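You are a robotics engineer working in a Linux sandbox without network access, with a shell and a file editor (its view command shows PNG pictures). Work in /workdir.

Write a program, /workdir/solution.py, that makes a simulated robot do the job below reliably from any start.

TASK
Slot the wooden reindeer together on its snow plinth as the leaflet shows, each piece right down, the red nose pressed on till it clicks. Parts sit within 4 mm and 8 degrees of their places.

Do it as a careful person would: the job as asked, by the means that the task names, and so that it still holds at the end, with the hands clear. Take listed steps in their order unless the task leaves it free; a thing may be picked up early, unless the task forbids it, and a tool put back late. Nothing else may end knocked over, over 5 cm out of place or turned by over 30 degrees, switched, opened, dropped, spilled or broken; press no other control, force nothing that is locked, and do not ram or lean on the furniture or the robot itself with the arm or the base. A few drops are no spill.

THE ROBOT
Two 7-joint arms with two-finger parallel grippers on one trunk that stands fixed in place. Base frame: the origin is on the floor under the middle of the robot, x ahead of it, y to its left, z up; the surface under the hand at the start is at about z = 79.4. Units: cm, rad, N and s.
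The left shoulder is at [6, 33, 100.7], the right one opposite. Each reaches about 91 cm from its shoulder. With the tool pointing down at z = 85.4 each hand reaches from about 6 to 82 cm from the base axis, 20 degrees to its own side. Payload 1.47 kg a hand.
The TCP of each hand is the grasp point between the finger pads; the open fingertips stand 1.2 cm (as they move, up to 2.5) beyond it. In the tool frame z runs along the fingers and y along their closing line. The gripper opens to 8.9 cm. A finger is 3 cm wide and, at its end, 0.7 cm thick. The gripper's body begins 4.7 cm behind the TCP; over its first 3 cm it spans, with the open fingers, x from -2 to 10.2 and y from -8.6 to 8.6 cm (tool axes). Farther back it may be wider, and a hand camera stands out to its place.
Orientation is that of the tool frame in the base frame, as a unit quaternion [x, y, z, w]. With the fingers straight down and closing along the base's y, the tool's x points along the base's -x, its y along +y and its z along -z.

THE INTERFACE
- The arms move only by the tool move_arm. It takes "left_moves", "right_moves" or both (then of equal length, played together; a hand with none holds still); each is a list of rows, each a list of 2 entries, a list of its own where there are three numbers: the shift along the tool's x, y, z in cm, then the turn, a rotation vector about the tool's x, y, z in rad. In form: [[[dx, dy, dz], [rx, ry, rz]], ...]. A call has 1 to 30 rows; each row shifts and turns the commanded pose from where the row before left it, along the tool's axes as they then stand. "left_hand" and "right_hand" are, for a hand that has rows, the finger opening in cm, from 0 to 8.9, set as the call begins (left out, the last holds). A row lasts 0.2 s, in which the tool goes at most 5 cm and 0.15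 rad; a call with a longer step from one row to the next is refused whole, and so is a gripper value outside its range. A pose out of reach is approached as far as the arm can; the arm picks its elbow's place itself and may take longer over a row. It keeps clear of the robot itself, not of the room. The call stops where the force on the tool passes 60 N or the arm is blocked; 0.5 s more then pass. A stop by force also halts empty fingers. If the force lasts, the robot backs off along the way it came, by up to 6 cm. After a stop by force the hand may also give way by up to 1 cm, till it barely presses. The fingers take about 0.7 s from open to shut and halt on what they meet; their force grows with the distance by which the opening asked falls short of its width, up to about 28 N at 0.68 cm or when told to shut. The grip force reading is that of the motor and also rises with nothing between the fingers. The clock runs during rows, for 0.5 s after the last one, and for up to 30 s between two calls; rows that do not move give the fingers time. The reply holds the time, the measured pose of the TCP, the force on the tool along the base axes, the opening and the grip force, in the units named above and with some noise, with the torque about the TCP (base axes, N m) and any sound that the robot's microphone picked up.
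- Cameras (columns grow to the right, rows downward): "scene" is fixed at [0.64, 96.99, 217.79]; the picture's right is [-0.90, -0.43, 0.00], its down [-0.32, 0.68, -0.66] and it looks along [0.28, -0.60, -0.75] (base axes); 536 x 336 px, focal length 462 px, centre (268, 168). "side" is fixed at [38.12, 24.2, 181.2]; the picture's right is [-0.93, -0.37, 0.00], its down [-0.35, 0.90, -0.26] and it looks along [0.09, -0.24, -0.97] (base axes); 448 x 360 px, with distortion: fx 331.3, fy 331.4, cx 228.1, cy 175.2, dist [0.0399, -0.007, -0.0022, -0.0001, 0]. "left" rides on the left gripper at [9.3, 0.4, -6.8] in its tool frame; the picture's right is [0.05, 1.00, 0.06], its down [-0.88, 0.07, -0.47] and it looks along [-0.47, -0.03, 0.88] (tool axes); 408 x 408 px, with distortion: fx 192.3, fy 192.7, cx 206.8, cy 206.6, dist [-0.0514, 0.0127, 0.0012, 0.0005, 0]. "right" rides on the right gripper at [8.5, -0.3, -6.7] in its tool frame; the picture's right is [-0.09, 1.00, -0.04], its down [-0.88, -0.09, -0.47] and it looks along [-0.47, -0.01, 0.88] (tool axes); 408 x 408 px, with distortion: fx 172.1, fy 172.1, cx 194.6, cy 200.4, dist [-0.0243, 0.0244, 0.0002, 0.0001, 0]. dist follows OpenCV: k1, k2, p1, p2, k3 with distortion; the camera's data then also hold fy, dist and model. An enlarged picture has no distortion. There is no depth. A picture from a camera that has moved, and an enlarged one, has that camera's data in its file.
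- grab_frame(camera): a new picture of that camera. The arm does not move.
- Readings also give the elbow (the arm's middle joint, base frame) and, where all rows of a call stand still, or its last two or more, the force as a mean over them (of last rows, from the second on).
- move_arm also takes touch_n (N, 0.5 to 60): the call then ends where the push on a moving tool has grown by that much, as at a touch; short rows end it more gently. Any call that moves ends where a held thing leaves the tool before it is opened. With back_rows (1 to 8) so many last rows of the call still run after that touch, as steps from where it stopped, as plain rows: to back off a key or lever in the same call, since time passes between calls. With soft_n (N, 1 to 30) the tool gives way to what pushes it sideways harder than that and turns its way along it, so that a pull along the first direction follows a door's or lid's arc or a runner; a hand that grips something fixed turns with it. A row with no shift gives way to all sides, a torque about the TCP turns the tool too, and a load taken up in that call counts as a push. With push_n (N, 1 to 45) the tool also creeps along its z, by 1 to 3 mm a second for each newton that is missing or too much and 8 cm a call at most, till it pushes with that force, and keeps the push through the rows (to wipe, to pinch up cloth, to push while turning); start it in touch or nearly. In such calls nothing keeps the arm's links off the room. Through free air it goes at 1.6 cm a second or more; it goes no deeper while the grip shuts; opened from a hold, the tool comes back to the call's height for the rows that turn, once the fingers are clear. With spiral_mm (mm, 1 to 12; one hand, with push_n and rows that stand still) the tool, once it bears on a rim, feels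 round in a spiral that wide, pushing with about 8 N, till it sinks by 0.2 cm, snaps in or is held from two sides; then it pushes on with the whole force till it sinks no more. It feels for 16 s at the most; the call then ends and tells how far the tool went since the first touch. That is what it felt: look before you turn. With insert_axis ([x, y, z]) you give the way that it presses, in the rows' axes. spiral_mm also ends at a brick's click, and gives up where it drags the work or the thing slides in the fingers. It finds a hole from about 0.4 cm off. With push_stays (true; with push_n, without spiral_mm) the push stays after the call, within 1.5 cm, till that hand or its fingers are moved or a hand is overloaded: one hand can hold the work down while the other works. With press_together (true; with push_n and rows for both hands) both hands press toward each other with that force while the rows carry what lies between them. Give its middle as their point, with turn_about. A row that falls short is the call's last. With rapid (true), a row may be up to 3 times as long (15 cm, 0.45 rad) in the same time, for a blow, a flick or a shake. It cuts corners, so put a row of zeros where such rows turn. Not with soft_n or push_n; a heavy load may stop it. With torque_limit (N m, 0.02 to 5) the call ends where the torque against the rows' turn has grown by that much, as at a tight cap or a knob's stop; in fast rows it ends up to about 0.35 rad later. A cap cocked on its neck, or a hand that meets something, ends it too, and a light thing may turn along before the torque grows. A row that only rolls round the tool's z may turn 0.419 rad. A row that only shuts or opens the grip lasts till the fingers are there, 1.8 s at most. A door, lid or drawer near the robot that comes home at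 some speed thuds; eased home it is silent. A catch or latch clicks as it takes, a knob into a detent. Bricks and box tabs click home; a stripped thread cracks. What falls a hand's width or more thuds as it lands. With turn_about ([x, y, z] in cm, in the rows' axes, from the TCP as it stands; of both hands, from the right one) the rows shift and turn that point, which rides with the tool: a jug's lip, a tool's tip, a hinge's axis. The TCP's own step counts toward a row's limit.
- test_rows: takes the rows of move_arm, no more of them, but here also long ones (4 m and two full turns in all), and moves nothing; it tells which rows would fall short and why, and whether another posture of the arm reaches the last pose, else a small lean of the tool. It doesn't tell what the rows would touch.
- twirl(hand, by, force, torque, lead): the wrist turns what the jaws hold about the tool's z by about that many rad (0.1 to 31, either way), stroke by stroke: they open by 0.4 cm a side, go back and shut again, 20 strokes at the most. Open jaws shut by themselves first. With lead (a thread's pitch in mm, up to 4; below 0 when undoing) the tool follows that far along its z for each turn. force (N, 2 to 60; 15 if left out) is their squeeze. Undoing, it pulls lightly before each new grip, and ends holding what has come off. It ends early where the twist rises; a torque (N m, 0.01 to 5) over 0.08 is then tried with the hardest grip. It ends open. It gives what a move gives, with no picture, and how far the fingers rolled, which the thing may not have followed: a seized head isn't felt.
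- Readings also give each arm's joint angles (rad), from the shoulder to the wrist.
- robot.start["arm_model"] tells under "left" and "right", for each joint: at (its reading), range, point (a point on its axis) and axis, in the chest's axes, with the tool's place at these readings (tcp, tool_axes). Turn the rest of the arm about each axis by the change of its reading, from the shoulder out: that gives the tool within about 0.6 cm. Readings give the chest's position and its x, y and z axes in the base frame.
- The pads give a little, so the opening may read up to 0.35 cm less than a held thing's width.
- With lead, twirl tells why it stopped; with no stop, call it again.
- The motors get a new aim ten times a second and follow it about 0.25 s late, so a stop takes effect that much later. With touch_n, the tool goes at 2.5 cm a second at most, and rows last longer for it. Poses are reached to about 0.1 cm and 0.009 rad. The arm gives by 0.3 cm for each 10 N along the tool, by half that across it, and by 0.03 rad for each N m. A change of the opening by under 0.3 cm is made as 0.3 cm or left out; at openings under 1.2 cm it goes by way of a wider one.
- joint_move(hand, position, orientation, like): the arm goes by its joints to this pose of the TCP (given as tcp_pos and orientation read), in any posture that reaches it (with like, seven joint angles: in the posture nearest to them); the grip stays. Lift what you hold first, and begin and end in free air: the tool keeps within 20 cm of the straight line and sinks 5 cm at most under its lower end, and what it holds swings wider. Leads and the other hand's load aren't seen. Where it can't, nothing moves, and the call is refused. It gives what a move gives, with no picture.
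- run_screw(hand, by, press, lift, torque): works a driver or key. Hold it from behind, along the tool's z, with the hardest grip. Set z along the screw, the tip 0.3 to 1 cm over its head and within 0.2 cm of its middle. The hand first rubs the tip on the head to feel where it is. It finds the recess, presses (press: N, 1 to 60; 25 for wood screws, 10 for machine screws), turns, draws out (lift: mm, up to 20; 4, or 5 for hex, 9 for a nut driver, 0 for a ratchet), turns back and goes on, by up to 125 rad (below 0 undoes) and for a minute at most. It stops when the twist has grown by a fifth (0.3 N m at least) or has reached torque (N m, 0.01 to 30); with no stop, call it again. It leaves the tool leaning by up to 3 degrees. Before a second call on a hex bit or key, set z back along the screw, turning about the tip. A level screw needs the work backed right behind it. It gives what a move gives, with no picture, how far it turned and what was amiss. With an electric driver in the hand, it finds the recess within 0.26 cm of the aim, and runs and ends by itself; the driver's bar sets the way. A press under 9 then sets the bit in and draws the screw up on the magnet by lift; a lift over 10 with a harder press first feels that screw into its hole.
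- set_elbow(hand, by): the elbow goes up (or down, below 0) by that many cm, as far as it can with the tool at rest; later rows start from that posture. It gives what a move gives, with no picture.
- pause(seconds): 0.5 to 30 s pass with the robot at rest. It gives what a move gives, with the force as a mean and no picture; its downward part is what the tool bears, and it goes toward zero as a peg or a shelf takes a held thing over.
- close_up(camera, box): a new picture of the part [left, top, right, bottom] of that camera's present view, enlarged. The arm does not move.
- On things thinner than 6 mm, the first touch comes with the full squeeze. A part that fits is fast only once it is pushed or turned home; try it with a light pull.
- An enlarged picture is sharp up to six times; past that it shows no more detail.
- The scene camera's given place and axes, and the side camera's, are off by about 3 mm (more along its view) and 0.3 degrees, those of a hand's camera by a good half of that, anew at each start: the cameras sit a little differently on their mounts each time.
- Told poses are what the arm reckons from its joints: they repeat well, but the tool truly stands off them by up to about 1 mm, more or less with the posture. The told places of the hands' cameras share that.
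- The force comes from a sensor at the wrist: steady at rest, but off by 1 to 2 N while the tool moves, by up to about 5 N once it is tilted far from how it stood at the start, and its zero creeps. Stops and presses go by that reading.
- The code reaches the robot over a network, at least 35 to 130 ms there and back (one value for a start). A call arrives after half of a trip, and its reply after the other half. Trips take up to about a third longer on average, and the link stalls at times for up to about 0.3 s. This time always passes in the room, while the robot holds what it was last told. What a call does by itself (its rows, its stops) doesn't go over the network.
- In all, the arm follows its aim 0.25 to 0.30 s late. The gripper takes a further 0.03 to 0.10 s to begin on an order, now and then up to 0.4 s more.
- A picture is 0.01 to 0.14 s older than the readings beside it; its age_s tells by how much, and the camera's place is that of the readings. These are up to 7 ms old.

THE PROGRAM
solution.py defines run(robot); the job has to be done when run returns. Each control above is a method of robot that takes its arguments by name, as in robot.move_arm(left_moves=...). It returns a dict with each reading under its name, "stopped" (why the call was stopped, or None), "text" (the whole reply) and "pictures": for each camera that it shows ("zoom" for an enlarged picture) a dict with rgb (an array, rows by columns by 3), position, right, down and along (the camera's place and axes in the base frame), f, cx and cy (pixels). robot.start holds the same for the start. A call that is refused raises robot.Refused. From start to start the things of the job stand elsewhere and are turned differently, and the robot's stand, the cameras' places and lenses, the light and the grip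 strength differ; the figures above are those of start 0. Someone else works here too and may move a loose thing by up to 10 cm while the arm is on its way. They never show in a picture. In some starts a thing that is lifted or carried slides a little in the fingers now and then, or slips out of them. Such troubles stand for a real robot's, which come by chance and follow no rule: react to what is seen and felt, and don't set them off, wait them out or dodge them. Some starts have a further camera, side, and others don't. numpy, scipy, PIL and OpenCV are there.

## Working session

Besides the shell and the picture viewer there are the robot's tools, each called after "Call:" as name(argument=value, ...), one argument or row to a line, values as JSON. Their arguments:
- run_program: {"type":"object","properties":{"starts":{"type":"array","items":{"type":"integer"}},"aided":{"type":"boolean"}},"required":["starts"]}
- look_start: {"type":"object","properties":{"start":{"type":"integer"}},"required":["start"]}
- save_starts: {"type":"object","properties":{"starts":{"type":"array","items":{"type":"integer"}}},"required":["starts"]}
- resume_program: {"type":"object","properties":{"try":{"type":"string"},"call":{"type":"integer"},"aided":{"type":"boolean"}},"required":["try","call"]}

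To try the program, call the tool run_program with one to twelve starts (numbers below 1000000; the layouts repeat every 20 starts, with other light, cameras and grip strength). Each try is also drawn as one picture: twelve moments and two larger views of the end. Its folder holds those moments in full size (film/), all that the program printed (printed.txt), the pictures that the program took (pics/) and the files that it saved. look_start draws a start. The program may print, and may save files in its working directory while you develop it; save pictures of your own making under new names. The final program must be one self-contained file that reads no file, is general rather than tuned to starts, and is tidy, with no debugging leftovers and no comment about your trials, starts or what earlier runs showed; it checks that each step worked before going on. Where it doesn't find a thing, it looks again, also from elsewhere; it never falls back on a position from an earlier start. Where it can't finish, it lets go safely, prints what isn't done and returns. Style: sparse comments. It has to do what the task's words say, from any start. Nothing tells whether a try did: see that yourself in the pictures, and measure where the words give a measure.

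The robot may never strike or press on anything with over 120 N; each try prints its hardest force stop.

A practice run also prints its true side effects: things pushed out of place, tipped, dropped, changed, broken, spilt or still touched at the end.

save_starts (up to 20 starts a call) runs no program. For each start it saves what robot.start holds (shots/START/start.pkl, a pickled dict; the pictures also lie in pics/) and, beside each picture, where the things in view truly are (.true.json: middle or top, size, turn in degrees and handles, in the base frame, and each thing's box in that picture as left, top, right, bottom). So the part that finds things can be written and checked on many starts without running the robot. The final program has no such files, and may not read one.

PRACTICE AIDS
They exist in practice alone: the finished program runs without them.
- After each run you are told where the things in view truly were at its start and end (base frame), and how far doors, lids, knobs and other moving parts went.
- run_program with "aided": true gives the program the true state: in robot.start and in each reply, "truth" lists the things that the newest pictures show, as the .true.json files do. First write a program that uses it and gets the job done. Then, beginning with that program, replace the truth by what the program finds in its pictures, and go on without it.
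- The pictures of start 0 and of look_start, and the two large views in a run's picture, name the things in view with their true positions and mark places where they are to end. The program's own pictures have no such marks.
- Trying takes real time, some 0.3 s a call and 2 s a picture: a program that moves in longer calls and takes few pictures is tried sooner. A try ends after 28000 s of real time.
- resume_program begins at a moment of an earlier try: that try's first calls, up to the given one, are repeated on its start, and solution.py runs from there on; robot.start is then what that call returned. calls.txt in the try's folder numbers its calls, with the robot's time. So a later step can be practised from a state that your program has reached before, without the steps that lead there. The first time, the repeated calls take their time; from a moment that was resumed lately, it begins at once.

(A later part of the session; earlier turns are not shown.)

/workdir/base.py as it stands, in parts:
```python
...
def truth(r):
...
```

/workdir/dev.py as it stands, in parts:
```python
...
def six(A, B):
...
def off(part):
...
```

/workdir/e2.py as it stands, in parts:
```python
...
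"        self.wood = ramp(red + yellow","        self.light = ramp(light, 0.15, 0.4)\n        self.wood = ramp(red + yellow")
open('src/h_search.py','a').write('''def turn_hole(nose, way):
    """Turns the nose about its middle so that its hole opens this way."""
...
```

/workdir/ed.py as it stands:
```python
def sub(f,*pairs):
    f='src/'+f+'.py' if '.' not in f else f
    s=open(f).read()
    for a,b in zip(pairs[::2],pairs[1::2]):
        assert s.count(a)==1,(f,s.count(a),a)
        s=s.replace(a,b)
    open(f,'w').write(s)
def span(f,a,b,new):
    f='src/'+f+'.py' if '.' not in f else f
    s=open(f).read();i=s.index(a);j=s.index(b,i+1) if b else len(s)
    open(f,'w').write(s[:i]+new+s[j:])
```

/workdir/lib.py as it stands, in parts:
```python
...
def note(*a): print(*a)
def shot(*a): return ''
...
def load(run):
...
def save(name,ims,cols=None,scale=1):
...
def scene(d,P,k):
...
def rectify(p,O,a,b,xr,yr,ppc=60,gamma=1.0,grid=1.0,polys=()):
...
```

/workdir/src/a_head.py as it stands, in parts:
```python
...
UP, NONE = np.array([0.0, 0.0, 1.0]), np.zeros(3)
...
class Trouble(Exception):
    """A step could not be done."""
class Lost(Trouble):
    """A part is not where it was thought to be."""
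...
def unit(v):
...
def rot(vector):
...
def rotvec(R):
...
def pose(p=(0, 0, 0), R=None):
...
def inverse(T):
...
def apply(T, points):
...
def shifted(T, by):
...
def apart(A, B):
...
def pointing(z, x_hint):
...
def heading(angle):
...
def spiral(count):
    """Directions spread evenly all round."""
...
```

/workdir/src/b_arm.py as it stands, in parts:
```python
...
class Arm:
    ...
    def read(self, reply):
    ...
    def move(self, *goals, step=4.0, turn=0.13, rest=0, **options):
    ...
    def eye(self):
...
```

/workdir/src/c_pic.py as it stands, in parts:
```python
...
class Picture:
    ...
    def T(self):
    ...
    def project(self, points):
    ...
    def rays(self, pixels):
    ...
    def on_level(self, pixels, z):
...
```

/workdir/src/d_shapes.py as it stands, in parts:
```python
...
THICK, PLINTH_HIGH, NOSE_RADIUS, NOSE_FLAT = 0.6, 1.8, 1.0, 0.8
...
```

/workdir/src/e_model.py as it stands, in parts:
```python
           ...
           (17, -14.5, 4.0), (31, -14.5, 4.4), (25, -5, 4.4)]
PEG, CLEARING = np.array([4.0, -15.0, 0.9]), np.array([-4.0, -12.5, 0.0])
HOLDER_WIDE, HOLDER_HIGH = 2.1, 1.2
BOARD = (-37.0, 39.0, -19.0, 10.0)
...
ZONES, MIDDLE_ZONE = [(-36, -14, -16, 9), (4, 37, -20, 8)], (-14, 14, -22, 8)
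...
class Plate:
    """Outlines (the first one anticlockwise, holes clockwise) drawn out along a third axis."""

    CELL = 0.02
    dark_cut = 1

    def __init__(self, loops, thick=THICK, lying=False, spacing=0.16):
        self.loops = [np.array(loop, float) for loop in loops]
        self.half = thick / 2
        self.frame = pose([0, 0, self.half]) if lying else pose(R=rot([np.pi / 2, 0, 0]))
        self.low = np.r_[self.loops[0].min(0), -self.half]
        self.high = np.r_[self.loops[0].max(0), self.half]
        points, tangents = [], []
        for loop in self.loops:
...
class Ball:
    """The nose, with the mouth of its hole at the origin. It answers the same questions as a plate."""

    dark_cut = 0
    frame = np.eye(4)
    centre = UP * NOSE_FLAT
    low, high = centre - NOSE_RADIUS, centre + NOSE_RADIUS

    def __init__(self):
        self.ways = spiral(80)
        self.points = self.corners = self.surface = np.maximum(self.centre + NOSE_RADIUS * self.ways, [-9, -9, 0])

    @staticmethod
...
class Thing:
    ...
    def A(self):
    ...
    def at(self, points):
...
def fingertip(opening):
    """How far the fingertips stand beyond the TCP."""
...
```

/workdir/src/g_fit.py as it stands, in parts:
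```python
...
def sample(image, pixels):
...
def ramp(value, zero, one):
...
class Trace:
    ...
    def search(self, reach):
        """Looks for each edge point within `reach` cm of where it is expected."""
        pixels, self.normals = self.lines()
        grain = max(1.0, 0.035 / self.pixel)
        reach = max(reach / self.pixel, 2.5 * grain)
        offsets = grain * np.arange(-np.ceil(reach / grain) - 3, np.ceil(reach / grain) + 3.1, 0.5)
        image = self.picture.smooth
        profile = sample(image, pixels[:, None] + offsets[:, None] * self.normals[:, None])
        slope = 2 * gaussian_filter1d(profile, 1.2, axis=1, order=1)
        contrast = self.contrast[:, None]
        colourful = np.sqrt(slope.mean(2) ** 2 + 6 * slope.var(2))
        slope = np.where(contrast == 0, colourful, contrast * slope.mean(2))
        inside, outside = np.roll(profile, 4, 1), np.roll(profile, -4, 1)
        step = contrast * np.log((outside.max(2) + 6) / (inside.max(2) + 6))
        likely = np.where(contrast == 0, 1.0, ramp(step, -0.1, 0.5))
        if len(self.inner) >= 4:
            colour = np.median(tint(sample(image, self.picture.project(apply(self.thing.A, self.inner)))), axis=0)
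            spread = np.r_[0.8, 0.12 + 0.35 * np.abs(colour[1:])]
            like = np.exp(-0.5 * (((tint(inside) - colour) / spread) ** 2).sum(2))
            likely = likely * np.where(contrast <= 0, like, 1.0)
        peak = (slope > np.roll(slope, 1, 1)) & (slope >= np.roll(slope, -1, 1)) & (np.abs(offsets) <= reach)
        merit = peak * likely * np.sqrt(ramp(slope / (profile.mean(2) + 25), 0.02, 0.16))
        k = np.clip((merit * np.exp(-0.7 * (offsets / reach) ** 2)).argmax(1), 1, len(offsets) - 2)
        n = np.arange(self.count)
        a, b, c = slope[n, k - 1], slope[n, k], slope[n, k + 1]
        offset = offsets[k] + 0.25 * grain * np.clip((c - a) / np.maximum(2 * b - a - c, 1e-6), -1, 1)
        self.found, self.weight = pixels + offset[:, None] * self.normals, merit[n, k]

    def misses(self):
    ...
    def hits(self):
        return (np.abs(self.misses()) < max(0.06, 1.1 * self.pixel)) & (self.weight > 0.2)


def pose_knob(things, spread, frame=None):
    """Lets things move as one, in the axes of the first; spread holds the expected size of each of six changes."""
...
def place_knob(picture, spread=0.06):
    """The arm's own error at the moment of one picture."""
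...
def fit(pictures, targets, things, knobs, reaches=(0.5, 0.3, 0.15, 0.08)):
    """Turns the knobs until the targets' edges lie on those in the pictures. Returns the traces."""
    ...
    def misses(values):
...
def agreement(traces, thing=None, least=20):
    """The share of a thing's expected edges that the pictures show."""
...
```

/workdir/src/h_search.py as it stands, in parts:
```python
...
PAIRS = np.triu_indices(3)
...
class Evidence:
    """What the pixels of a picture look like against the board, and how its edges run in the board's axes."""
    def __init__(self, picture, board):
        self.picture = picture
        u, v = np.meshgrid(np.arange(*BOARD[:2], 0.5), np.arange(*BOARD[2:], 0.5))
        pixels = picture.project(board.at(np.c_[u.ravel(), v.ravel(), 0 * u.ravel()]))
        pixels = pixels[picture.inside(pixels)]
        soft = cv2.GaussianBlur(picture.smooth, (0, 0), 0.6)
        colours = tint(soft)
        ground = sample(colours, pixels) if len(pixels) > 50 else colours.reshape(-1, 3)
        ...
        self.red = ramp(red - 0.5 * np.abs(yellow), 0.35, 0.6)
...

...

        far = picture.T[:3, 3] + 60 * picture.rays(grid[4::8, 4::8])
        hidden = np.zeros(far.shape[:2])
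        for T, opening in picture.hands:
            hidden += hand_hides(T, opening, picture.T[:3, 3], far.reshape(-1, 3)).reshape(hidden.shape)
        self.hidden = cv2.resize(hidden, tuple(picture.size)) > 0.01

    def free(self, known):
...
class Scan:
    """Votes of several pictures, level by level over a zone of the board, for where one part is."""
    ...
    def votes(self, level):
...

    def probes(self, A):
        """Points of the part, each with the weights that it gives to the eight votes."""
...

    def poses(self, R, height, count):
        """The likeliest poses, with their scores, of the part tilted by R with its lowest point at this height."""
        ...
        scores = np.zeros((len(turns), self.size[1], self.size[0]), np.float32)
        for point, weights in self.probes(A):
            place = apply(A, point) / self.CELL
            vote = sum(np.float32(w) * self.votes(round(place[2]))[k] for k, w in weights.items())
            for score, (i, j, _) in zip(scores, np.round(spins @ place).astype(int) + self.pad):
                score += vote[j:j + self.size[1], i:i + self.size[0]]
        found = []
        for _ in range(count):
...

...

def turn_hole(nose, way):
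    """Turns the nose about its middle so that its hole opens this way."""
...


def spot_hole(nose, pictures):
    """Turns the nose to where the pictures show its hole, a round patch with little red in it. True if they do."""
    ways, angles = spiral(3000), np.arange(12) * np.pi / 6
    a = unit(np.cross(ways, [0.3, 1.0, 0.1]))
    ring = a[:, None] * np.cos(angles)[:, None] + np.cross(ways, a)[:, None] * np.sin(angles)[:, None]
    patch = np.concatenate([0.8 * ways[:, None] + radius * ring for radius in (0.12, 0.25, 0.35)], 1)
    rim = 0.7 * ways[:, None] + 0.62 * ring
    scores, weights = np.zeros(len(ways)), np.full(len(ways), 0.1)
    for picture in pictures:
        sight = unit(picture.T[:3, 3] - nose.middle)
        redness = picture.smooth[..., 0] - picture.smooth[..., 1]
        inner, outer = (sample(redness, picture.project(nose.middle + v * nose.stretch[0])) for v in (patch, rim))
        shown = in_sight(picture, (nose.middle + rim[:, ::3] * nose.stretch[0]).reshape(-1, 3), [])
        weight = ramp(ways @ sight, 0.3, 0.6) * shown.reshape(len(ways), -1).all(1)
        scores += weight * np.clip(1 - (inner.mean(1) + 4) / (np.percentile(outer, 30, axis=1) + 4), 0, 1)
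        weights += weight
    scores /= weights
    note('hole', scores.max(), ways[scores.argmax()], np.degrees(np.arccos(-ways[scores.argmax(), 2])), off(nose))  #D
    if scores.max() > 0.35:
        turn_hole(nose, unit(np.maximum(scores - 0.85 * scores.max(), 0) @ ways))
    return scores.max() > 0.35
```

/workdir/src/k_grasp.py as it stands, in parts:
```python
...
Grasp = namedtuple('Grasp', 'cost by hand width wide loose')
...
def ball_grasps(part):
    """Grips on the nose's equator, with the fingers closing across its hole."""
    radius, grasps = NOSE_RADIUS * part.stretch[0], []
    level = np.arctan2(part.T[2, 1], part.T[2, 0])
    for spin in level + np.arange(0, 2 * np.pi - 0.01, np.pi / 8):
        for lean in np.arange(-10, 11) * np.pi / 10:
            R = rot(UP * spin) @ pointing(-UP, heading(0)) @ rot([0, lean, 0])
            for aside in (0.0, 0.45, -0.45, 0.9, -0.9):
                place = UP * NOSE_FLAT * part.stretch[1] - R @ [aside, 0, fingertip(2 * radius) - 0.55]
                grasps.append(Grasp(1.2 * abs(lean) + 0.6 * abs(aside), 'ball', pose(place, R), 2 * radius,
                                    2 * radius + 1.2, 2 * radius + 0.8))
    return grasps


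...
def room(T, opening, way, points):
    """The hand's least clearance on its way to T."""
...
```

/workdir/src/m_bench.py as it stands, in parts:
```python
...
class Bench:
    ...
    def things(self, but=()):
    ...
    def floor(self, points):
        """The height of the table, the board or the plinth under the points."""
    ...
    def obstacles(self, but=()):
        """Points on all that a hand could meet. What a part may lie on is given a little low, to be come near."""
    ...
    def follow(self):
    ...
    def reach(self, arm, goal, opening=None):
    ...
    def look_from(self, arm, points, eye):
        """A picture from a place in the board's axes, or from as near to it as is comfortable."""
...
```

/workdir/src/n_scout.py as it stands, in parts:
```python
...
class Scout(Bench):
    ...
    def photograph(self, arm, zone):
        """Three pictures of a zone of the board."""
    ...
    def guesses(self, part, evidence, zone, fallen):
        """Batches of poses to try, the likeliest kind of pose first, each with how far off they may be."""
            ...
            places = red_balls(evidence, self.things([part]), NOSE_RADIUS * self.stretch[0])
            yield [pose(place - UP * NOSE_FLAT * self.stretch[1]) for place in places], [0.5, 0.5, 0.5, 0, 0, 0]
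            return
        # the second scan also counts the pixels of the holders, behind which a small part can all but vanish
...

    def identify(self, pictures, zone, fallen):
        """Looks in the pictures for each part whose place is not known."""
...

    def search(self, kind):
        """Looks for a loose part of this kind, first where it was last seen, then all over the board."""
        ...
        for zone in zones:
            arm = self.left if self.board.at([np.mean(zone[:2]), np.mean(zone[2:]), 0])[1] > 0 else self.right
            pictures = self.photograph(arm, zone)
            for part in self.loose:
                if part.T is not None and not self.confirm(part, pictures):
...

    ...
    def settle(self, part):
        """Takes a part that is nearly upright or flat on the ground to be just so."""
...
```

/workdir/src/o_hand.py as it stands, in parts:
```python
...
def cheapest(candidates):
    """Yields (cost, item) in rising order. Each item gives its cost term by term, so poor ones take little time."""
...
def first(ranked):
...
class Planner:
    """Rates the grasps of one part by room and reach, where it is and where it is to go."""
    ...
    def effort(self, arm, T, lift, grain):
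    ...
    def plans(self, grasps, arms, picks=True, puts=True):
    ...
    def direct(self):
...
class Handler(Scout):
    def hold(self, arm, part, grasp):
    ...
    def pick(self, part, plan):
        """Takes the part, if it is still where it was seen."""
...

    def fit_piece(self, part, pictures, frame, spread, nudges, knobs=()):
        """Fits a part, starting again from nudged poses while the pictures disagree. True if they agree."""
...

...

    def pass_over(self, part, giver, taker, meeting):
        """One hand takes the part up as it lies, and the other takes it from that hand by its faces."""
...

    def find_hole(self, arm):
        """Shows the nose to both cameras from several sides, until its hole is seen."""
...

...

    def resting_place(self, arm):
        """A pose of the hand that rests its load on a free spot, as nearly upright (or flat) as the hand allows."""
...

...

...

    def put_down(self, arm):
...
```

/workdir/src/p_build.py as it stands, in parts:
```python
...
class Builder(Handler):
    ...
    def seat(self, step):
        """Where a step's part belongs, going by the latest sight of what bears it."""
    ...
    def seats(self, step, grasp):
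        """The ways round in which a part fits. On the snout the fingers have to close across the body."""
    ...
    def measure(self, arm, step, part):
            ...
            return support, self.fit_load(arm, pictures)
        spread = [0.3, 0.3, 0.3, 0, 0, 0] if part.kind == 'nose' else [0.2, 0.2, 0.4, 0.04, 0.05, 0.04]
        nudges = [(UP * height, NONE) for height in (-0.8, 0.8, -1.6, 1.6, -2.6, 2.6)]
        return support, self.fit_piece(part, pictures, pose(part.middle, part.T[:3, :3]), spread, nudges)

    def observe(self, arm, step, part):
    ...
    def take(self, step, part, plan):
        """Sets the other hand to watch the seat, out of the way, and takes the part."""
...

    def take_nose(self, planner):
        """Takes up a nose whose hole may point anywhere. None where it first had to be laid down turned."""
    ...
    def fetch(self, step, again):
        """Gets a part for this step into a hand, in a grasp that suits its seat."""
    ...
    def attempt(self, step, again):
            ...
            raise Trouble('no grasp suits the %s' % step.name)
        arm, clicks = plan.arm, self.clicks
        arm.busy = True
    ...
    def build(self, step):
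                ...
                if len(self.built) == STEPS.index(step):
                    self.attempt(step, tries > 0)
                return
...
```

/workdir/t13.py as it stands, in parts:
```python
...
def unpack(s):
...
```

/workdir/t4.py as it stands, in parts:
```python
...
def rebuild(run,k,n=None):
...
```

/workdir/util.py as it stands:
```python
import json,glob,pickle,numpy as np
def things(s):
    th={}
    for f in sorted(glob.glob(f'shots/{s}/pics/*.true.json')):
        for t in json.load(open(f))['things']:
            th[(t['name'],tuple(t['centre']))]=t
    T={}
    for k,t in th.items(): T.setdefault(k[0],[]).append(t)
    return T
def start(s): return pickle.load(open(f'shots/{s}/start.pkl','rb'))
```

```bash
cd /workdir && cat > e1.py <<'EOF'
from ed import *
sub('src/e_model.py',"    CELL = 0.02\n    dark_cut = 1\n","    CELL = 0.02\n    dark_cut, slack = 1, 1.0\n","    dark_cut = 0\n    frame = np.eye(4)","    dark_cut, slack = 0, 1.7\n    frame = np.eye(4)")
sub('src/g_fit.py',"spread = np.r_[0.8, 0.12","spread = np.r_[0.8 * self.thing.plate.slack, 0.12",
"(np.abs(self.misses()) < max(0.06, 1.1 * self.pixel)) &","(np.abs(self.misses()) < max(0.06, 1.1 * self.pixel) * self.thing.plate.slack) &")
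s=open('src/h_search.py').read()
s=s[:s.index('def turn_hole')]+'''def spot_hole(nose, pictures):
    """The way that the nose's hole opens, or None if no picture shows its rim, the one sharp ring on the bead."""
    ways, angles = spiral(6000), np.arange(20) * np.pi / 10
    ways = ways[ways[:, 2] > -0.4]
    a = unit(np.cross(ways, [0.3, 1.0, 0.1]))
    ring = a[:, None] * np.cos(angles)[:, None] + np.cross(ways, a)[:, None] * np.sin(angles)[:, None]
    scores, weights = np.zeros(len(ways)), np.full(len(ways), 0.3)
    for picture in pictures:
        light = np.log(picture.smooth[..., 0] + 10)
        rings = [sample(light, picture.project(nose.middle + (NOSE_FLAT * ways[:, None] + r * ring) * nose.stretch[0]))
                 for r in (0.24, 0.3, 0.36, 0.42, 0.48, 0.54)]
        sharp = np.percentile(np.abs(np.diff(rings, 2, axis=0)).max(0), 30, axis=1)
        weight = ramp(ways @ unit(picture.T[:3, 3] - nose.middle), 0.3, 0.6)
        scores += weight * sharp
        weights += weight
    scores /= weights
    note('hole', 100 * scores.max(), 100 * np.median(scores), ways[scores.argmax()], np.degrees(np.arccos(-ways[scores.argmax(), 2])), off(nose), shot('hole', pictures, [nose]))  #D
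    return unit(np.maximum(scores - 0.85 * scores.max(), 0) @ ways) if scores.max() > 0.05 else None


'''
open('src/h_search.py','w').write(s)
EOF
python3 e1.py; cat > t14.py <<'EOF'
from t13 import *
import lib
lib.off=lambda p:''
ims=[]
for s in S:
    if s['tag']!='confirm': continue
    pics,th,n=unpack(s);print(s['run'],s['truth']['tilt'],end=' ')
    w=spot_hole(n,pics);p=pics[0];im=(255*(p.rgb/255.)**.6).astype(np.uint8)
    if w is not None: cv2.circle(im,tuple(p.project(n.middle+.8*w).astype(int)),3,(0,255,0),-1)
    c=p.project(n.middle).astype(int);ims.append(im[c[1]-90:c[1]+90,c[0]-90:c[0]+90])
save('v/a.png',ims,7)
EOF
python3 t14.py | cut -c1-130
```

```text
031_start102 0 hole 7.250958337233617 0.025304798368206486 [-0.489 -0.001  0.872] 150.73342375991507  
031_start108 0 hole 6.316038851554577 0.018960507006283985 [-0.166  0.152  0.974] 166.99173634122477  
031_start109 0 hole 3.5960820431892686 0.009525640455527533 [-0.359 -0.139  0.923] 157.3705892550738  
031_start111 0 hole 4.016733226867823 0.0008362132198108361 [-0.2    0.964  0.174] 100.02847821764871  
031_start117 0 hole 4.367971649536719 0.013284429565637175 [-0.162  0.195  0.967] 165.31604503064563  
034_start1 0 hole 4.990794337712801 0.0 [-0.033  0.101  0.994] 173.89802339769935  
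034_start1 122 hole 24.209708820230833 0.0 [0.741 0.324 0.588] 126.04368634477332  
034_start1 146 hole 7.803877333904021 0.0 [0.285 0.407 0.868] 150.19115448837235  
034_start100 0 hole 5.303287735352149 0.02533632157198567 [-0.374 -0.222  0.9  ] 154.20410369909757  
034_start102 0 hole 7.662832163847409 0.06550940708045289 [-0.027 -0.036  0.999] 177.4376548223438  
034_start111 0 hole 4.242992744995997 0.008002385733888312 [0.231 0.937 0.26 ] 105.09715633053057  
034_start12 0 hole 5.398614475360283 0.0 [ 0.279 -0.166  0.946] 161.0864977334284  
034_start34 180 hole 49.913869454310486 0.0 [ 0.043 -0.039  0.998] 176.69184275924994  
034_start34 146 hole 39.61842335187472 0.0066602618814821535 [-0.079  0.408  0.91 ] 155.4614045455299  
034_start34 146 hole 17.363096404202338 0.0149760917586758 [-0.042 -0.488  0.872] 150.65539851203664  
034_start34 146 hole 33.95906090736389 0.031016771775905904 [-0.297  0.429  0.853] 148.54217008788854  
034_start34 146 hole 20.568079940098205 0.0 [-0.274 -0.427  0.862] 149.54448926703088  
034_start34 146 hole 34.84950157312247 0.0028345441329005027 [-0.043  0.486  0.873] 150.8116390728897  
034_start34 146 hole 35.94614221499516 0.0 [ 0.484 -0.085  0.871] 150.57756180671208  
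034_start34 146 hole 44.7767972946167 0.0 [-0.483  0.204  0.851] 148.3596932555942  
```

View /workdir/v/a.png

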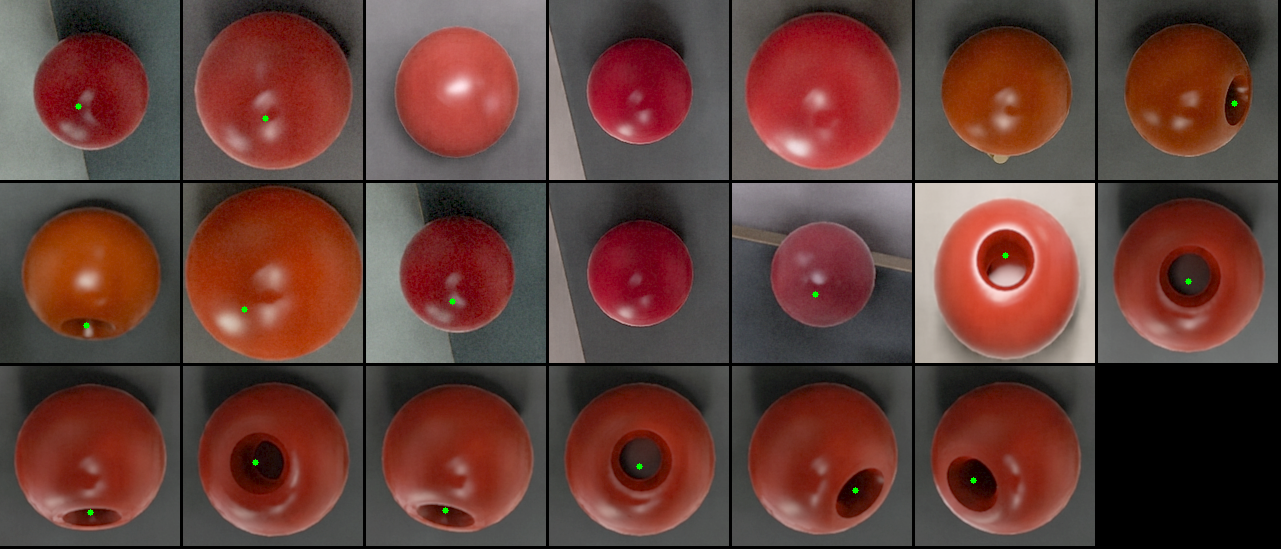

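```bash
cd /workdir && cat > e1.py <<'EOF'
from ed import *
sub('src/h_search.py',"for r in (0.24, 0.3, 0.36, 0.42, 0.48, 0.54)]","for r in (0.28, 0.34, 0.4, 0.46, 0.52)]",
"np.percentile(np.abs(np.diff(rings, 2, axis=0)).max(0), 30, axis=1)","np.percentile(np.subtract(rings[2:], rings[:-2]).max(0), 25, axis=1)")
EOF
python3 e1.py; python3 t14.py | awk '{printf "%s %.1f %.0f | ", $2,$4,$NF}'; cat > t15.py <<'EOF'
from lib import *
import lib
lib.off=lambda p:''
for r,k in [('034_start0',0),('034_start100',0),('034_start102',0),('034_start14',0),('034_start34',0),('034_start34',45),('034_start34',61),('034_start1',77),('034_start1',95)]:
    d,P=load(r);F,pics,th,tg=scene(d,P,k);n=[t for t in th if t.kind=='nose']
    tr=fit(pics[-3:],n,th,[pose_knob(n,[.3,.3,.3,0,0,0])]);print(r,round(agreement(tr),2),end=' ');spot_hole(n[0],pics[-3:])
EOF
echo; python3 t15.py
```

```text
0 9.3 176 | 0 5.8 173 | 0 0.0 66 | 0 3.9 171 | 0 3.7 173 | 0 4.1 160 | 122 18.5 122 | 146 7.5 149 | 0 3.9 174 | 0 7.7 176 | 0 6.1 156 | 0 5.3 155 | 180 45.9 177 | 146 55.6 150 | 146 19.3 147 | 146 50.0 147 | 146 30.2 146 | 146 47.9 150 | 146 57.6 145 | 146 65.8 145 | 
034_start0 0.95 hole 0.0 -6.5246327041085665 [-0.891 -0.216 -0.4  ] 66.43640507269048  
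034_start100 0.99 hole 0.0 -4.809637321454942 [-0.891 -0.216 -0.4  ] 66.43640507269048  
034_start102 1.0 hole 1.1160040158097027 -4.0703361497747075 [-0.901  0.36   0.241] 103.97271240471501  
034_start14 0.9 hole 15.038490295410156 -1.7658631239181262 [-0.645  0.542  0.538] 122.55282673549303  
034_start34 1.0 hole 23.396622050892223 0.0 [-0.022  0.014  1.   ] 178.52071151329432  
034_start34 0.89 hole 13.815906657449018 -4.8512491312893955 [-0.024  0.43   0.903] 154.5129927033098  
034_start34 0.87 hole 18.209739385987728 -5.083115214375384 [-0.042 -0.488  0.872] 150.65539851203664  
034_start1 0.83 hole 0.2753533253936424 -5.337759971595238 [0.873 0.094 0.478] 118.58227765697367  
034_start1 0.79 hole 11.47453289439435 -5.003936725439444 [0.208 0.373 0.904] 154.7357834680344  
```

```bash
cd /workdir && cat > t16.py <<'EOF'
from t4 import *
b,pics=rebuild('034_start0',46)
ims=[]
for p in pics:
    ims.append(rectify(p,b.board.at([0,0,0.0]),b.board.T[:3,0]*b.stretch[0],b.board.T[:3,1]*b.stretch[0],(1,7),(-21,-13),50))
b,pics=rebuild('034_start1',78)
ims.append(rectify(pics[0],b.board.at([0,0,0.0]),b.board.T[:3,0]*b.stretch[0],b.board.T[:3,1]*b.stretch[0],(1,7),(-19,-11),50))
b,pics=rebuild('034_start14',0);print(b.stretch)
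ims.append(rectify(pics[-3],b.board.at([0,0,0.0]),b.board.T[:3,0]*b.stretch[0],b.board.T[:3,1]*b.stretch[0],(9,15),(-22,-14),50))
save('v/a.png',ims)
for n in range(0,20,2):
    T=truth(n)
    if 'reindeer board' in T and 'snow plinth' in T:
        B,Pl=T['reindeer board'][0],T['snow plinth'][0];s=max(Pl['size'][:2])/21.6;a=np.radians(Pl['yaw'])
        print(n,np.array(B['size'])/s,rot(UP*-a)@(np.array(B['centre'])-Pl['centre'])/s)
EOF
python3 t16.py
```

```text
[1.02  0.975]Traceback (most recent call last):
  File "/workdir/t16.py", line 12, in <module>
    T=truth(n)
      ^^^^^
NameError: name 'truth' is not defined
```

View /workdir/v/a.png

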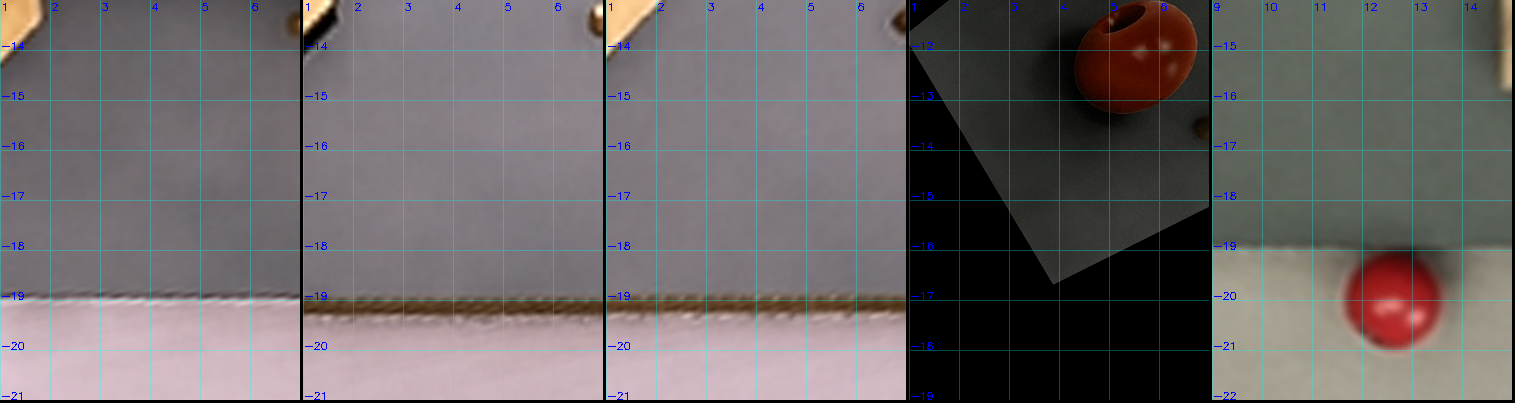

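```bash
cd /workdir && cat ed.py; cp -r src src_bak4; cat > e1.py <<'EOF'
from ed import *
sub('src/e_model.py',"np.array([4.0, -15.0, 0.9])","np.array([7.0, -13.5, 0.8])")
sub('src/h_search.py','''        far = picture.T[:3, 3] + 60 * picture.rays(grid[4::8, 4::8])
        hidden = np.zeros(far.shape[:2])
''','''        far = picture.T[:3, 3] + 60 * picture.rays(grid[4::8, 4::8])
        # the room's floor, which shows in front of the table, looks much like the parts
        v = apply(inverse(board.T), picture.on_level(grid[4::8, 4::8], board.T[2, 3]))[..., 1] / board.stretch[0]
        brown = cv2.morphologyEx(self.wood, cv2.MORPH_OPEN, np.ones((int(picture.f / 6),) * 2, np.uint8))
        hidden = 1.0 * ((v < BOARD[2] - 8) | (v < BOARD[2] - 2) & (brown[4::8, 4::8] > 0.3))
''')
sub('src/k_grasp.py','''    level = np.arctan2(part.T[2, 1], part.T[2, 0])
    for spin in level + np.arange(0, 2 * np.pi - 0.01, np.pi / 8):
        for lean in np.arange(-10, 11) * np.pi / 10:
            R = rot(UP * spin) @ pointing(-UP, heading(0)) @ rot([0, lean, 0])
            for aside in (0.0, 0.45, -0.45, 0.9, -0.9):
                place = UP * NOSE_FLAT * part.stretch[1] - R @ [aside, 0, fingertip(2 * radius) - 0.55]
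                grasps.append(Grasp(1.2 * abs(lean) + 0.6 * abs(aside), 'ball', pose(place, R), 2 * radius,
                                    2 * radius + 1.2, 2 * radius + 0.8))
''','''    for spin, lean in product(np.arange(24) * np.pi / 12, np.arange(-3, 4) * 0.3):
        R = rot(UP * spin) @ pointing(-UP, heading(0)) @ rot([0, lean, 0])
        for aside in (0.0, 0.45, -0.45, 0.9, -0.9):
            place = UP * NOSE_FLAT * part.stretch[1] - R @ [aside, 0, fingertip(2 * radius) - 0.55]
            grasps.append(Grasp(1.2 * abs(lean) + 0.6 * abs(aside), 'ball', pose(place, R), 2 * radius,
                                2 * radius + 1.2, 2 * radius + 0.8))
''','''"""Grips on the nose's equator, with the fingers closing across its hole."""''','''"""Grips on the nose's equator."""''')
sub('src/n_scout.py','''            yield [pose(place - UP * NOSE_FLAT * self.stretch[1]) for place in places], [0.5, 0.5, 0.5, 0, 0, 0]
''','''            mouths = [place - UP * NOSE_FLAT * self.stretch[1] for place in places]
            yield [pose(mouth, self.board.T[:3, :3]) for mouth in mouths], [0.5, 0.5, 0.5, 0, 0, 0]
''')
span('src/n_scout.py','    def identify(','    def search(','''    def merit(self, part, traces):
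        """How well the pictures bear out a pose. An edge-on view tells little, and a twin is not found twice."""
        twins = [p.middle - part.middle for p in self.things([part]) if p.kind == part.kind]
        shown = sorted(agreement([trace]) for trace in traces)
        faces = [agreement([trace]) for trace in traces
                 if part.kind == 'nose' or abs(unit(trace.picture.T[:3, 3] - part.middle) @ part.T[:3, 1]) > 0.2]
        if len(shown) < 2 or shown[-2] < 0.5 or max(faces, default=0) < 0.6 or any(v @ v < 2 for v in twins):
            return 0.0
        return agreement(traces, least=len(part.plate.points))

    def locate(self, part, evidence, zone, fallen):
        best, pictures = (0.7, None), [e.picture for e in evidence]
        for poses, spread in self.guesses(part, evidence, zone, fallen):
            for part.T in poses:
                traces = fit(pictures, [part], self.things(), [pose_knob([part], spread, pose(part.middle))],
                             (spread[0], 0.45, 0.3, 0.15, 0.08))
                best = max(best, (self.merit(part, traces), part.T), key=lambda v: v[0])
            if best[0] > 0.8:
                break
        part.T = best[1]
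        if part.T is not None: note('found' if not fallen else 'FOUND', part.kind, best[0], apply(inverse(self.board.T), part.middle), 'y', self.board.T[:3, :3].T @ part.T[:3, 1], 'z', self.board.T[:3, :3].T @ part.T[:3, 2], off(part))  #D
        return part.T is not None

    def identify(self, pictures, zone, fallen):
        """Looks in the pictures for each part whose place is not known."""
        evidence, absent = [Evidence(picture, self.board) for picture in pictures], set()
        for part in self.parts:
            if part.T is None and part.kind not in absent and not self.locate(part, evidence, zone, fallen):
                absent.add(part.kind)

    def nearer(self, point):
        return self.left if point[1] > 0 else self.right

''')
sub('src/n_scout.py','''            arm = self.left if self.board.at([np.mean(zone[:2]), np.mean(zone[2:]), 0])[1] > 0 else self.right
            pictures = self.photograph(arm, zone)
''','''            pictures = self.photograph(self.nearer(self.board.at([np.mean(zone[:2]), np.mean(zone[2:]), 0])), zone)
''')
span('src/o_hand.py','    def fit_piece(','    def pass_over(','''    def fit_piece(self, part, pictures, frame, scope, knobs=()):
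        """Fits a part, starting afresh within `scope` of its pose while the pictures disagree. True if they agree."""
        before, best = part.T, (0.0, part.T)
        nudges = np.random.default_rng(0).uniform(-1, 1, (50, 6)) * np.minimum(np.arange(50) / 25, 1)[:, None] * scope
        for nudge in nudges:
            moved = frame @ pose(nudge[:3], rot(nudge[3:]))
            part.T = moved @ inverse(frame) @ before
            traces = fit(pictures, [part], self.things(), [pose_knob([part], np.divide(scope, 4), moved), *knobs],
                         (0.6, 0.4, 0.25, 0.12, 0.07))
            merit = agreement(traces, least=35)
            if merit > best[0] + 0.06:
                best = (merit, part.T)
                info = ([n is nudge or (n == nudge).all() for n in nudges].index(True), [(t.count, round(float(agreement([t])), 2)) for t in traces])  #D
            if merit > 0.8:
                break
        part.T = best[1] if best[0] > 0.55 else before
        note('  piece', part.kind, shot('piece', pictures, [part]), best[0], six(before, part.T), *(info if best[0] else ()), off(part))  #D
        return best[0] > 0.55

    def fit_load(self, arm, pictures, knobs=()):
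        """Measures how a part sits in the fingers, in which it may have slid or swung."""
        self.follow()
        part, grasp = self.held[arm]
        scope = {'ball': [1.2, 0.8, 1.2, 0, 0, 0], 'faces': [1.5, 0.24, 1.5, 0, 0.6, 0],
                 'edges': [1.2, 0.5, 1.2, 0.3, 0.6, 0.3]}[grasp.by]
        seen = self.fit_piece(part, pictures, arm.T @ pose(UP * 1.8), scope, knobs)
        self.hold(arm, part, grasp)
        return seen

''')
span('src/o_hand.py','    def find_hole(','    def resting_place(','')
s=open('src/o_hand.py').read().rstrip('\n')+'''

    def inspect_nose(self, nose, place):
        """Finds the nose near a place. Returns the way that its hole opens, or None where it stands on the hole."""
        around = place + 2.5 * spiral(12)
        u, v, high = apply(inverse(self.board.T), place) / self.board.scale
        pictures = [self.look_from(self.nearer(place), around, [u + aside, v - back, high + more])
                    for aside, back, more in ((0, -2, 26), (11, 10, 21), (-11, 10, 21))]
        self.last_seen['nose'] = place
        if not self.locate(nose, [Evidence(picture, self.board) for picture in pictures], None, True):
            raise Lost('the nose is not where it was')
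        return spot_hole(nose, pictures)

    def roll(self, nose, hole):
        """Rolls the nose onto its hole under shut fingertips. Returns where to, or None for want of room."""
        radius, others = NOSE_RADIUS * self.stretch.mean(), self.obstacles([nose])
        others = others[others[:, 2] > self.level + 0.1]

        def stroke(way, angle, facing):
            # the hand rocks through what the fingertips are too narrow to roll
            rock = max(0.0, angle - 1.8)
            for share in np.linspace(0, 1, 5):
                R = rot(np.cross(UP, way) * rock * (share - 0.5)) @ pointing(-UP, way)
                contact = [radius * (angle - rock) * (0.5 - share), 0, fingertip(0) + radius]
                yield pose(nose.middle + way * radius * angle * share - R @ contact, R @ rot(UP * facing))

        def terms(arm, poses, end, cost):
            yield cost + 0.1 * apart(arm.T, poses[0])[1] + 0.3 * (arm is not self.nearer(end))
            track = np.linspace(nose.middle, end, 6)
            level = (self.floor(np.vstack([p + 2.5 * spiral(20) for p in track])) == self.level).all()
            yield 0.0 if level and cdist(track, others).min() > 1.8 else np.inf
            yield 0.0 if min(room(T, 0.0, UP, others) for T in poses) > 0.4 else np.inf
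            yield sum(self.effort(arm, T, 4.0, 0.0) for T in poses[::4])

        candidates = []
        for way in (heading(np.arctan2(hole[1], hole[0]) + turn) for turn in np.arange(12) * np.pi / 6):
            angle, miss = np.arctan2(hole @ way, -hole[2]) % (2 * np.pi) - 0.2, abs(hole @ np.cross(UP, way))
            for arm, facing in product(self.arms, (0.0, np.pi)) if miss < 0.15 and angle < 3.1 else ():
                option = (arm, list(stroke(way, angle, facing)), nose.middle + way * radius * angle)
                candidates.append((option, terms(*option, 3 * miss)))
        arm, poses, end = first(cheapest(candidates)) or (None,) * 3
        note('roll', arm and arm.side, end)  #D
        if arm:
            self.reach(arm, shifted(poses[0], 1.5 * UP), 0.0)
            arm.move(shifted(poses[0], -0.4 * UP), step=0.15, touch_n=2.5)
            sunk = arm.T[:3, 3] - poses[0][:3, 3]
            arm.move(*(shifted(T, sunk) for T in poses), step=0.3, turn=0.05, push_n=5)
            note('rolled', sunk, arm.T[:3, 3] - poses[-1][:3, 3], arm.force, off(nose))  #D
            arm.move(shifted(arm.T, 0.5 * UP), shifted(arm.T, 2 * UP), step=0.3)
        return end

    def stand_nose(self, nose):
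        """Gets the nose to stand on its hole. Laid on its side it would roll away, so it is never turned in the air."""
        place = nose.middle
        for _ in range(6):
            hole = self.inspect_nose(nose, place)
            if hole is None:
                return
            place = self.roll(nose, hole)
            if place is None:
                self.clear(nose)
                place = self.last_seen['nose']
        raise Trouble('the nose would not stand on its hole')

    def clear(self, part):
        """Moves a part, as it lies, to a free spot."""
        planner = Planner(self, part, None)
        plan = first(planner.plans(planner.grasps, self.arms, puts=False))
        if plan is None:
            raise Trouble('no grasp was found for the %s' % part.kind)
        self.pick(part, plan)
        self.put_down(plan.arm)


'''
open('src/o_hand.py','w').write(s)
sub('src/p_build.py','''        spread = [0.3, 0.3, 0.3, 0, 0, 0] if part.kind == 'nose' else [0.2, 0.2, 0.4, 0.04, 0.05, 0.04]
        nudges = [(UP * height, NONE) for height in (-0.8, 0.8, -1.6, 1.6, -2.6, 2.6)]
        return support, self.fit_piece(part, pictures, pose(part.middle, part.T[:3, :3]), spread, nudges)
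''','''        scope = [1.2, 1.2, 1.2, 0, 0, 0] if part.kind == 'nose' else [0.7, 0.7, 2.4, 0.16, 0.2, 0.16]
        return support, self.fit_piece(part, pictures, pose(part.middle, part.T[:3, :3]), scope)
''')
span('src/p_build.py','    def take_nose(','        arm, clicks = plan.arm','''    def fetch(self, step):
        """Gets a part for this step into a hand, in a grasp that suits its seat."""
        if all(part.T is None for part in self.loose if part.kind == step.kind) or self.disturbed:
            self.search(step.kind)
        parts = [part for part in self.loose if part.kind == step.kind and part.T is not None]
        planners = []
        for part in sorted(parts, key=lambda part: np.linalg.norm(part.middle - self.plinth.middle)):
            if step.kind == 'nose':
                self.stand_nose(part)
            self.settle(part)
            planners.append(Planner(self, part, lambda grasp: self.seats(step, grasp)))
        for planner in planners:
            plan = planner.direct()
            if plan is not None:
                self.take(step, planner.part, plan)
                return planner.part, plan
        for planner in planners if step.kind != 'nose' else ():
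            passing = planner.passing()
            if passing is not None:
                self.pass_over(planner.part, *passing)
                return planner.part, passing[1]
        self.clear(parts[0])
        raise Trouble('no grasp suits the %s' % step.name)

    def attempt(self, step):
        part, plan = self.fetch(step)
''')
sub('src/p_build.py','self.attempt(step, tries > 0)','self.attempt(step)')
EOF
python3 e1.py; grep -n "NONE\|turn_hole" src/*; ./mk.sh; cat > t11.py <<'EOF'
from t4 import *
b,pics=rebuild('034_start0',46)
t=time.time();b.identify(pics,(-16.25,7.75,-24.48,-.48),True);print(time.time()-t)
b,pics=rebuild('034_start0',109);b.parts[2].T=None
t=time.time();b.identify(pics,ZONES[1],True);print(time.time()-t)
b,pics=rebuild('034_start0',37);part=b.parts[2]
T,w=pics[1].hands[0]
t=time.time();b.fit_piece(part,pics,T@pose(UP*1.8),[1.2, 0.5, 1.2, 0.3, 0.6, 0.3],[place_knob(pics[1],.15)]);print(time.time()-t)
EOF
python3 t11.py
```

```text
def sub(f,*pairs):
    f='src/'+f+'.py' if '.' not in f else f
    s=open(f).read()
    for a,b in zip(pairs[::2],pairs[1::2]):
        assert s.count(a)==1,(f,s.count(a),a)
        s=s.replace(a,b)
    open(f,'w').write(s)
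def span(f,a,b,new):
    f='src/'+f+'.py' if '.' not in f else f
    s=open(f).read();i=s.index(a);j=s.index(b,i+1) if b else len(s)
    open(f,'w').write(s[:i]+new+s[j:])
src/a_head.py:14:UP, NONE = np.array([0.0, 0.0, 1.0]), np.zeros(3)
src/f_plinth.py:8:        for contour in cv2.findContours((grey > level).astype(np.uint8), cv2.RETR_LIST, cv2.CHAIN_APPROX_NONE)[0]:
14.58117151260376
19.796923398971558Traceback (most recent call last):
  File "/workdir/t11.py", line 8, in <module>
    t=time.time();b.fit_piece(part,pics,T@pose(UP*1.8),[1.2, 0.5, 1.2, 0.3, 0.6, 0.3],[place_knob(pics[1],.15)]);print(time.time()-t)
                  ~~~~~~~~~~~^^^^^^^^^^^^^^^^^^^^^^^^^^^^^^^^^^^^^^^^^^^^^^^^^^^^^^^^^^^^^^^^^^^^^^^^^^^^^^^^^^^
  File "src/o_hand.py", line 185, in fit_piece
    note('  piece', part.kind, shot('piece', pictures, [part]), best[0], six(before, part.T), *(info if best[0] else ()), off(part))  #D
                                                                         ^^^
NameError: name 'six' is not defined
```

```bash
cd /workdir && sed -i 's/^UP, NONE = .*/UP = np.array([0.0, 0.0, 1.0])/' src/a_head.py && cat >> lib.py <<'EOF'
def six(A, B):
    D = inverse(A) @ B
    return np.r_[D[:3, 3], np.degrees(rotvec(D))]
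def off(p): return ''
EOF
cat > t11.py <<'EOF'
from t4 import *
b,pics=rebuild('034_start0',46)
part=next(p for p in b.parts if p.T is None)
ev=[Evidence(p,b.board) for p in pics]
save('v/a.png',[(np.dstack([e.wood,e.dark,e.hidden])*255).astype(np.uint8) for e in ev],3,.6)
zone=(-16.25,7.75,-24.48,-.48)
for poses,spread in b.guesses(part,ev,zone,True):
    print('batch',len(poses))
    for part.T in poses[:3]:
        m=apply(inverse(b.board.T),part.middle)
        traces = fit(pics, [part], b.things(), [pose_knob([part], spread, pose(part.middle))],(spread[0], 0.45, 0.3, 0.15, 0.08))
        print(m,apply(inverse(b.board.T),part.middle),[(t.count,round(float(agreement([t])),2)) for t in traces])
b,pics=rebuild('034_start0',37);part=b.parts[2]
T,w=pics[1].hands[0]
t=time.time();b.fit_piece(part,pics,T@pose(UP*1.8),[1.2, 0.5, 1.2, 0.3, 0.6, 0.3],[place_knob(pics[1],.15)]);print(time.time()-t)
EOF
python3 t11.py
```

```text
batch 0
batch 1
[  5.545 -28.63    5.764] [  5.157 -28.724   5.764] [(102, 0.1), (172, 0.13), (84, 0.12)]
batch 4
[-19.705 -13.88    5.764] [-19.539 -13.921   5.751] [(139, 0.05), (348, 0.05), (177, 0.05)]
[-17.705  -8.13    5.764] [-17.609  -8.027   5.757] [(138, 0.04), (323, 0.08), (335, 0.07)]
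[  5.545 -28.63    5.764] [  5.157 -28.724   5.764] [(102, 0.1), (172, 0.13), (84, 0.12)]
batch 4
[  6.545 -28.38    4.885] [  6.555 -28.426   4.832] [(122, 0.11), (162, 0.2), (167, 0.17)]
[ -2.955 -15.88    4.885] [ -2.537 -16.415   5.4  ] [(93, 0.3), (289, 0.05), (315, 0.04)]
[  3.795 -28.88    7.523] [  3.413 -28.943   6.83 ] [(95, 0.13), (178, 0.17), (164, 0.17)]
batch 4
[  6.545 -28.38    4.885] [  6.555 -28.426   4.832] [(122, 0.11), (162, 0.2), (167, 0.17)]
[-18.955  -7.13    4.885] [-19.301  -6.757   4.577] [(145, 0.1), (360, 0.07), (356, 0.07)]
[-19.205 -14.88    7.523] [-19.804 -15.13    7.684] [(192, 0.17), (309, 0.09), (188, 0.07)]
batch 24
[  4.045 -28.88    7.85 ] [  3.464 -28.81    7.975] [(88, 0.07), (360, 0.26), (78, 0.13)]
[  5.795 -28.38    6.35 ] [  4.957 -28.48    6.586] [(135, 0.13), (334, 0.23), (81, 0.14)]
[  6.295 -29.63    6.264] [  6.69  -29.168   6.344] [(57, 0.05), (223, 0.17), (22, 0.09)]
  piece legs  0.94750656167979 [-0.287 -0.516  0.175  1.724  4.487 10.927] 11 [(196, 0.96), (185, 0.94)] 
1.4065544605255127
```

View /workdir/v/a.png

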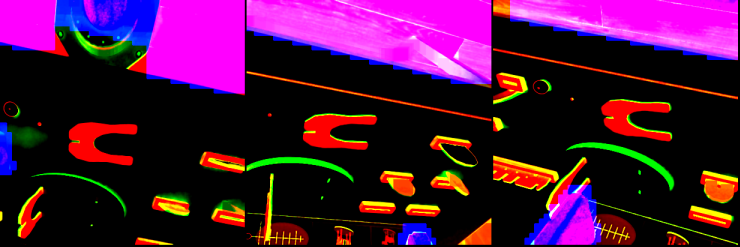

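```bash
cd /workdir && cat > t11.py <<'EOF'
from t4 import *
b,pics=rebuild('034_start0',46)
part=next(p for p in b.parts if p.T is None)
ev=[Evidence(p,b.board) for p in pics]
zone=(-16.25,7.75,-24.48,-.48)
sc=Scan(part,ev,b.things([part]),b.board,np.add(zone,[-6,6,-6,6]))
for s,T in sc.poses(sc.faces()[0],0,3): part.T=T;print(s,apply(inverse(b.board.T),part.middle))
v=sc.votes(2);save('v/a.png',[np.dstack([np.clip(128+200*x,0,255).astype(np.uint8)]*3) for x in v],4)
print([ (t['name'],apply(inverse(b.board.T),t['centre']),t['size']) for t in b.truth if 'legs' in t['name']],b.stretch)
EOF
python3 t11.py
```

```text
0.19597675 [ -4.955 -12.63    0.316]
0.17738622 [ -3.455 -12.38    0.316]
0.14855374 [  1.545 -12.13    0.316]
[('pair of legs', array([ -4.141, -13.191,   0.316]), [6.7, 0.6, 11.6]), ('pair of legs', array([ 5.621, -0.006,  6.316]), [6.7, 0.6, 11.6])] [1.054 0.977]
```

View /workdir/v/a.png

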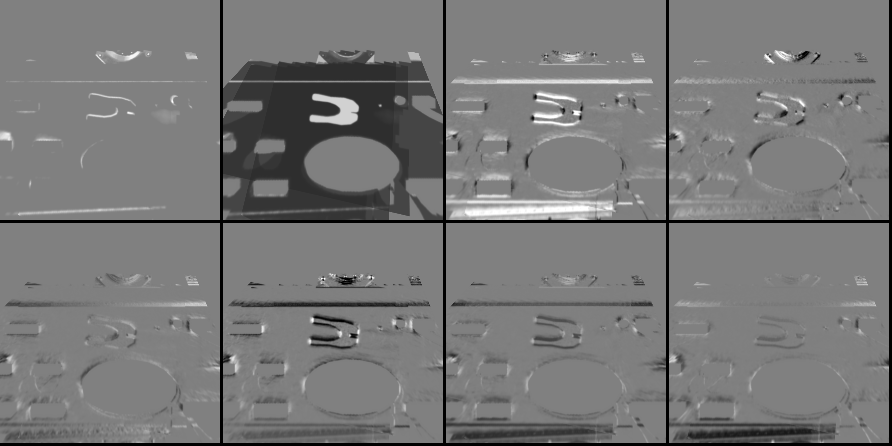

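```bash
cd /workdir && cat > e1.py <<'EOF'
from ed import *
span('src/h_search.py','    def probes(','    def poses(','''    def probes(self, A, spins):
        """Points of the part, each with the weights that it gives to the eight votes at each spin."""
        plate, upright = self.part.plate, abs(A[2, 2]) < 0.5
        top = 0.0 if upright else plate.half * np.sign(A[2, 2])
        cut, inner, rim, tangents = (v[::max(1, len(v) // n)] for v, n in (
            (plate.points[plate.normals @ A[2, :2] > 0.6], 30), (plate.inner, 30), (plate.points, 70),
            (plate.tangents, 70)))
        for layer, (points, side) in enumerate(((cut, 0.0), (inner, top))):
            yield from (((*point, side), np.eye(8)[[layer]] / len(points)) for point in points)
        for i, (point, tangent) in enumerate(zip(rim, unit(tangents @ A[:3, :2].T))):
            runs = spins @ tangent
            terms = runs[:, PAIRS[0]] * runs[:, PAIRS[1]] * (2 - np.eye(3))[PAIRS]
            yield (*point, plate.half * (-1) ** i if upright else top), np.pad(2 / len(rim) * terms, ((0, 0), (2, 0)))

''')
sub('src/h_search.py','''        for point, weights in self.probes(A):
            place = apply(A, point) / self.CELL
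            vote = sum(np.float32(w) * self.votes(round(place[2]))[k] for k, w in weights.items())
            for score, (i, j, _) in zip(scores, np.round(spins @ place).astype(int) + self.pad):
                score += vote[j:j + self.size[1], i:i + self.size[0]]
''','''        for point, weights in self.probes(A, spins[1::3]):
            place = apply(A, point) / self.CELL
            votes = np.tensordot(weights.astype(np.float32), self.votes(round(place[2])), 1)
            for k, (i, j, _) in enumerate(np.round(spins @ place).astype(int) + self.pad):
                scores[k] += votes[k // 3 % len(votes), j:j + self.size[1], i:i + self.size[0]]
''')
EOF
python3 e1.py; python3 t11.py | head -3;cat > t11.py <<'EOF'
from t4 import *
b,pics=rebuild('034_start0',46)
t=time.time();b.identify(pics,(-16.25,7.75,-24.48,-.48),True);print(time.time()-t)
b,pics=rebuild('034_start0',109);b.parts[2].T=None
t=time.time();c=time.process_time();b.identify(pics,ZONES[1],True);print(time.time()-t,time.process_time()-c)
EOF
python3 t11.py; nproc; cat t9.py | head -30
```

```text
1.4015445 [ -4.205 -13.38    0.316]
0.8584033 [ -2.705 -13.13    0.316]
0.7980731 [ -5.705 -13.38    0.316]
FOUND legs 0.9729965156794426 [ -4.155 -13.172   0.344] y [ 0.   -0.01  1.  ] z [0.993 0.12  0.001] 
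4.57637619972229
FOUND legs 0.9505882352941176 [ -4.105 -13.235   0.395] y [ 0.012 -0.007  1.   ] z [ 0.992  0.128 -0.011] 
5.564834117889404 8.002793329
2
from t4 import *
import re
def truepose(b,n,kind):
    t=things(n%20)[NAMES[kind]][0];return pose([*t['centre'][:2],b.level],rot(UP*np.radians(t['yaw'])))
for run in sorted(glob.glob('runs/030_*')):
    run=run[5:];n=int(run.split('start')[1])
    b,pics=rebuild(run,0,n%20);pics=pics[-3:]
    part=b.parts[8];had=part.T is not None;T0=truepose(b,n,'tail');part.T=None
    ev=[Evidence(p,b.board) for p in pics]
    scan=Scan(part,ev,b.things([part]),b.board,np.add(ZONES[1],[-6,6,-6,6]))
    c=scan.standing()
    def e(T): return (round(float(apart(T,T0)[0]),1),int(np.degrees(np.arcsin(abs(T[:3,0]@T0[:3,1])))))
    out=[]
    for T in [T0,c[0][1]]:
        part.T=T
        tr=fit(pics,[part],b.things(),[pose_knob([part],[0.5, 0.5, 0.1, 0.03, 0.01, 0.1],pose(part.middle))],(.5,.45,.3,.15,.08))
        out+=[e(part.T),round(float(agreement(tr,least=len(part.plate.points))),2),[(t.count,round(float(agreement([t])),2)) for t in tr]]
    print(n,had,[(round(float(s),2),*e(T)) for s,T in c[:3]],*out,len(part.plate.points))
```

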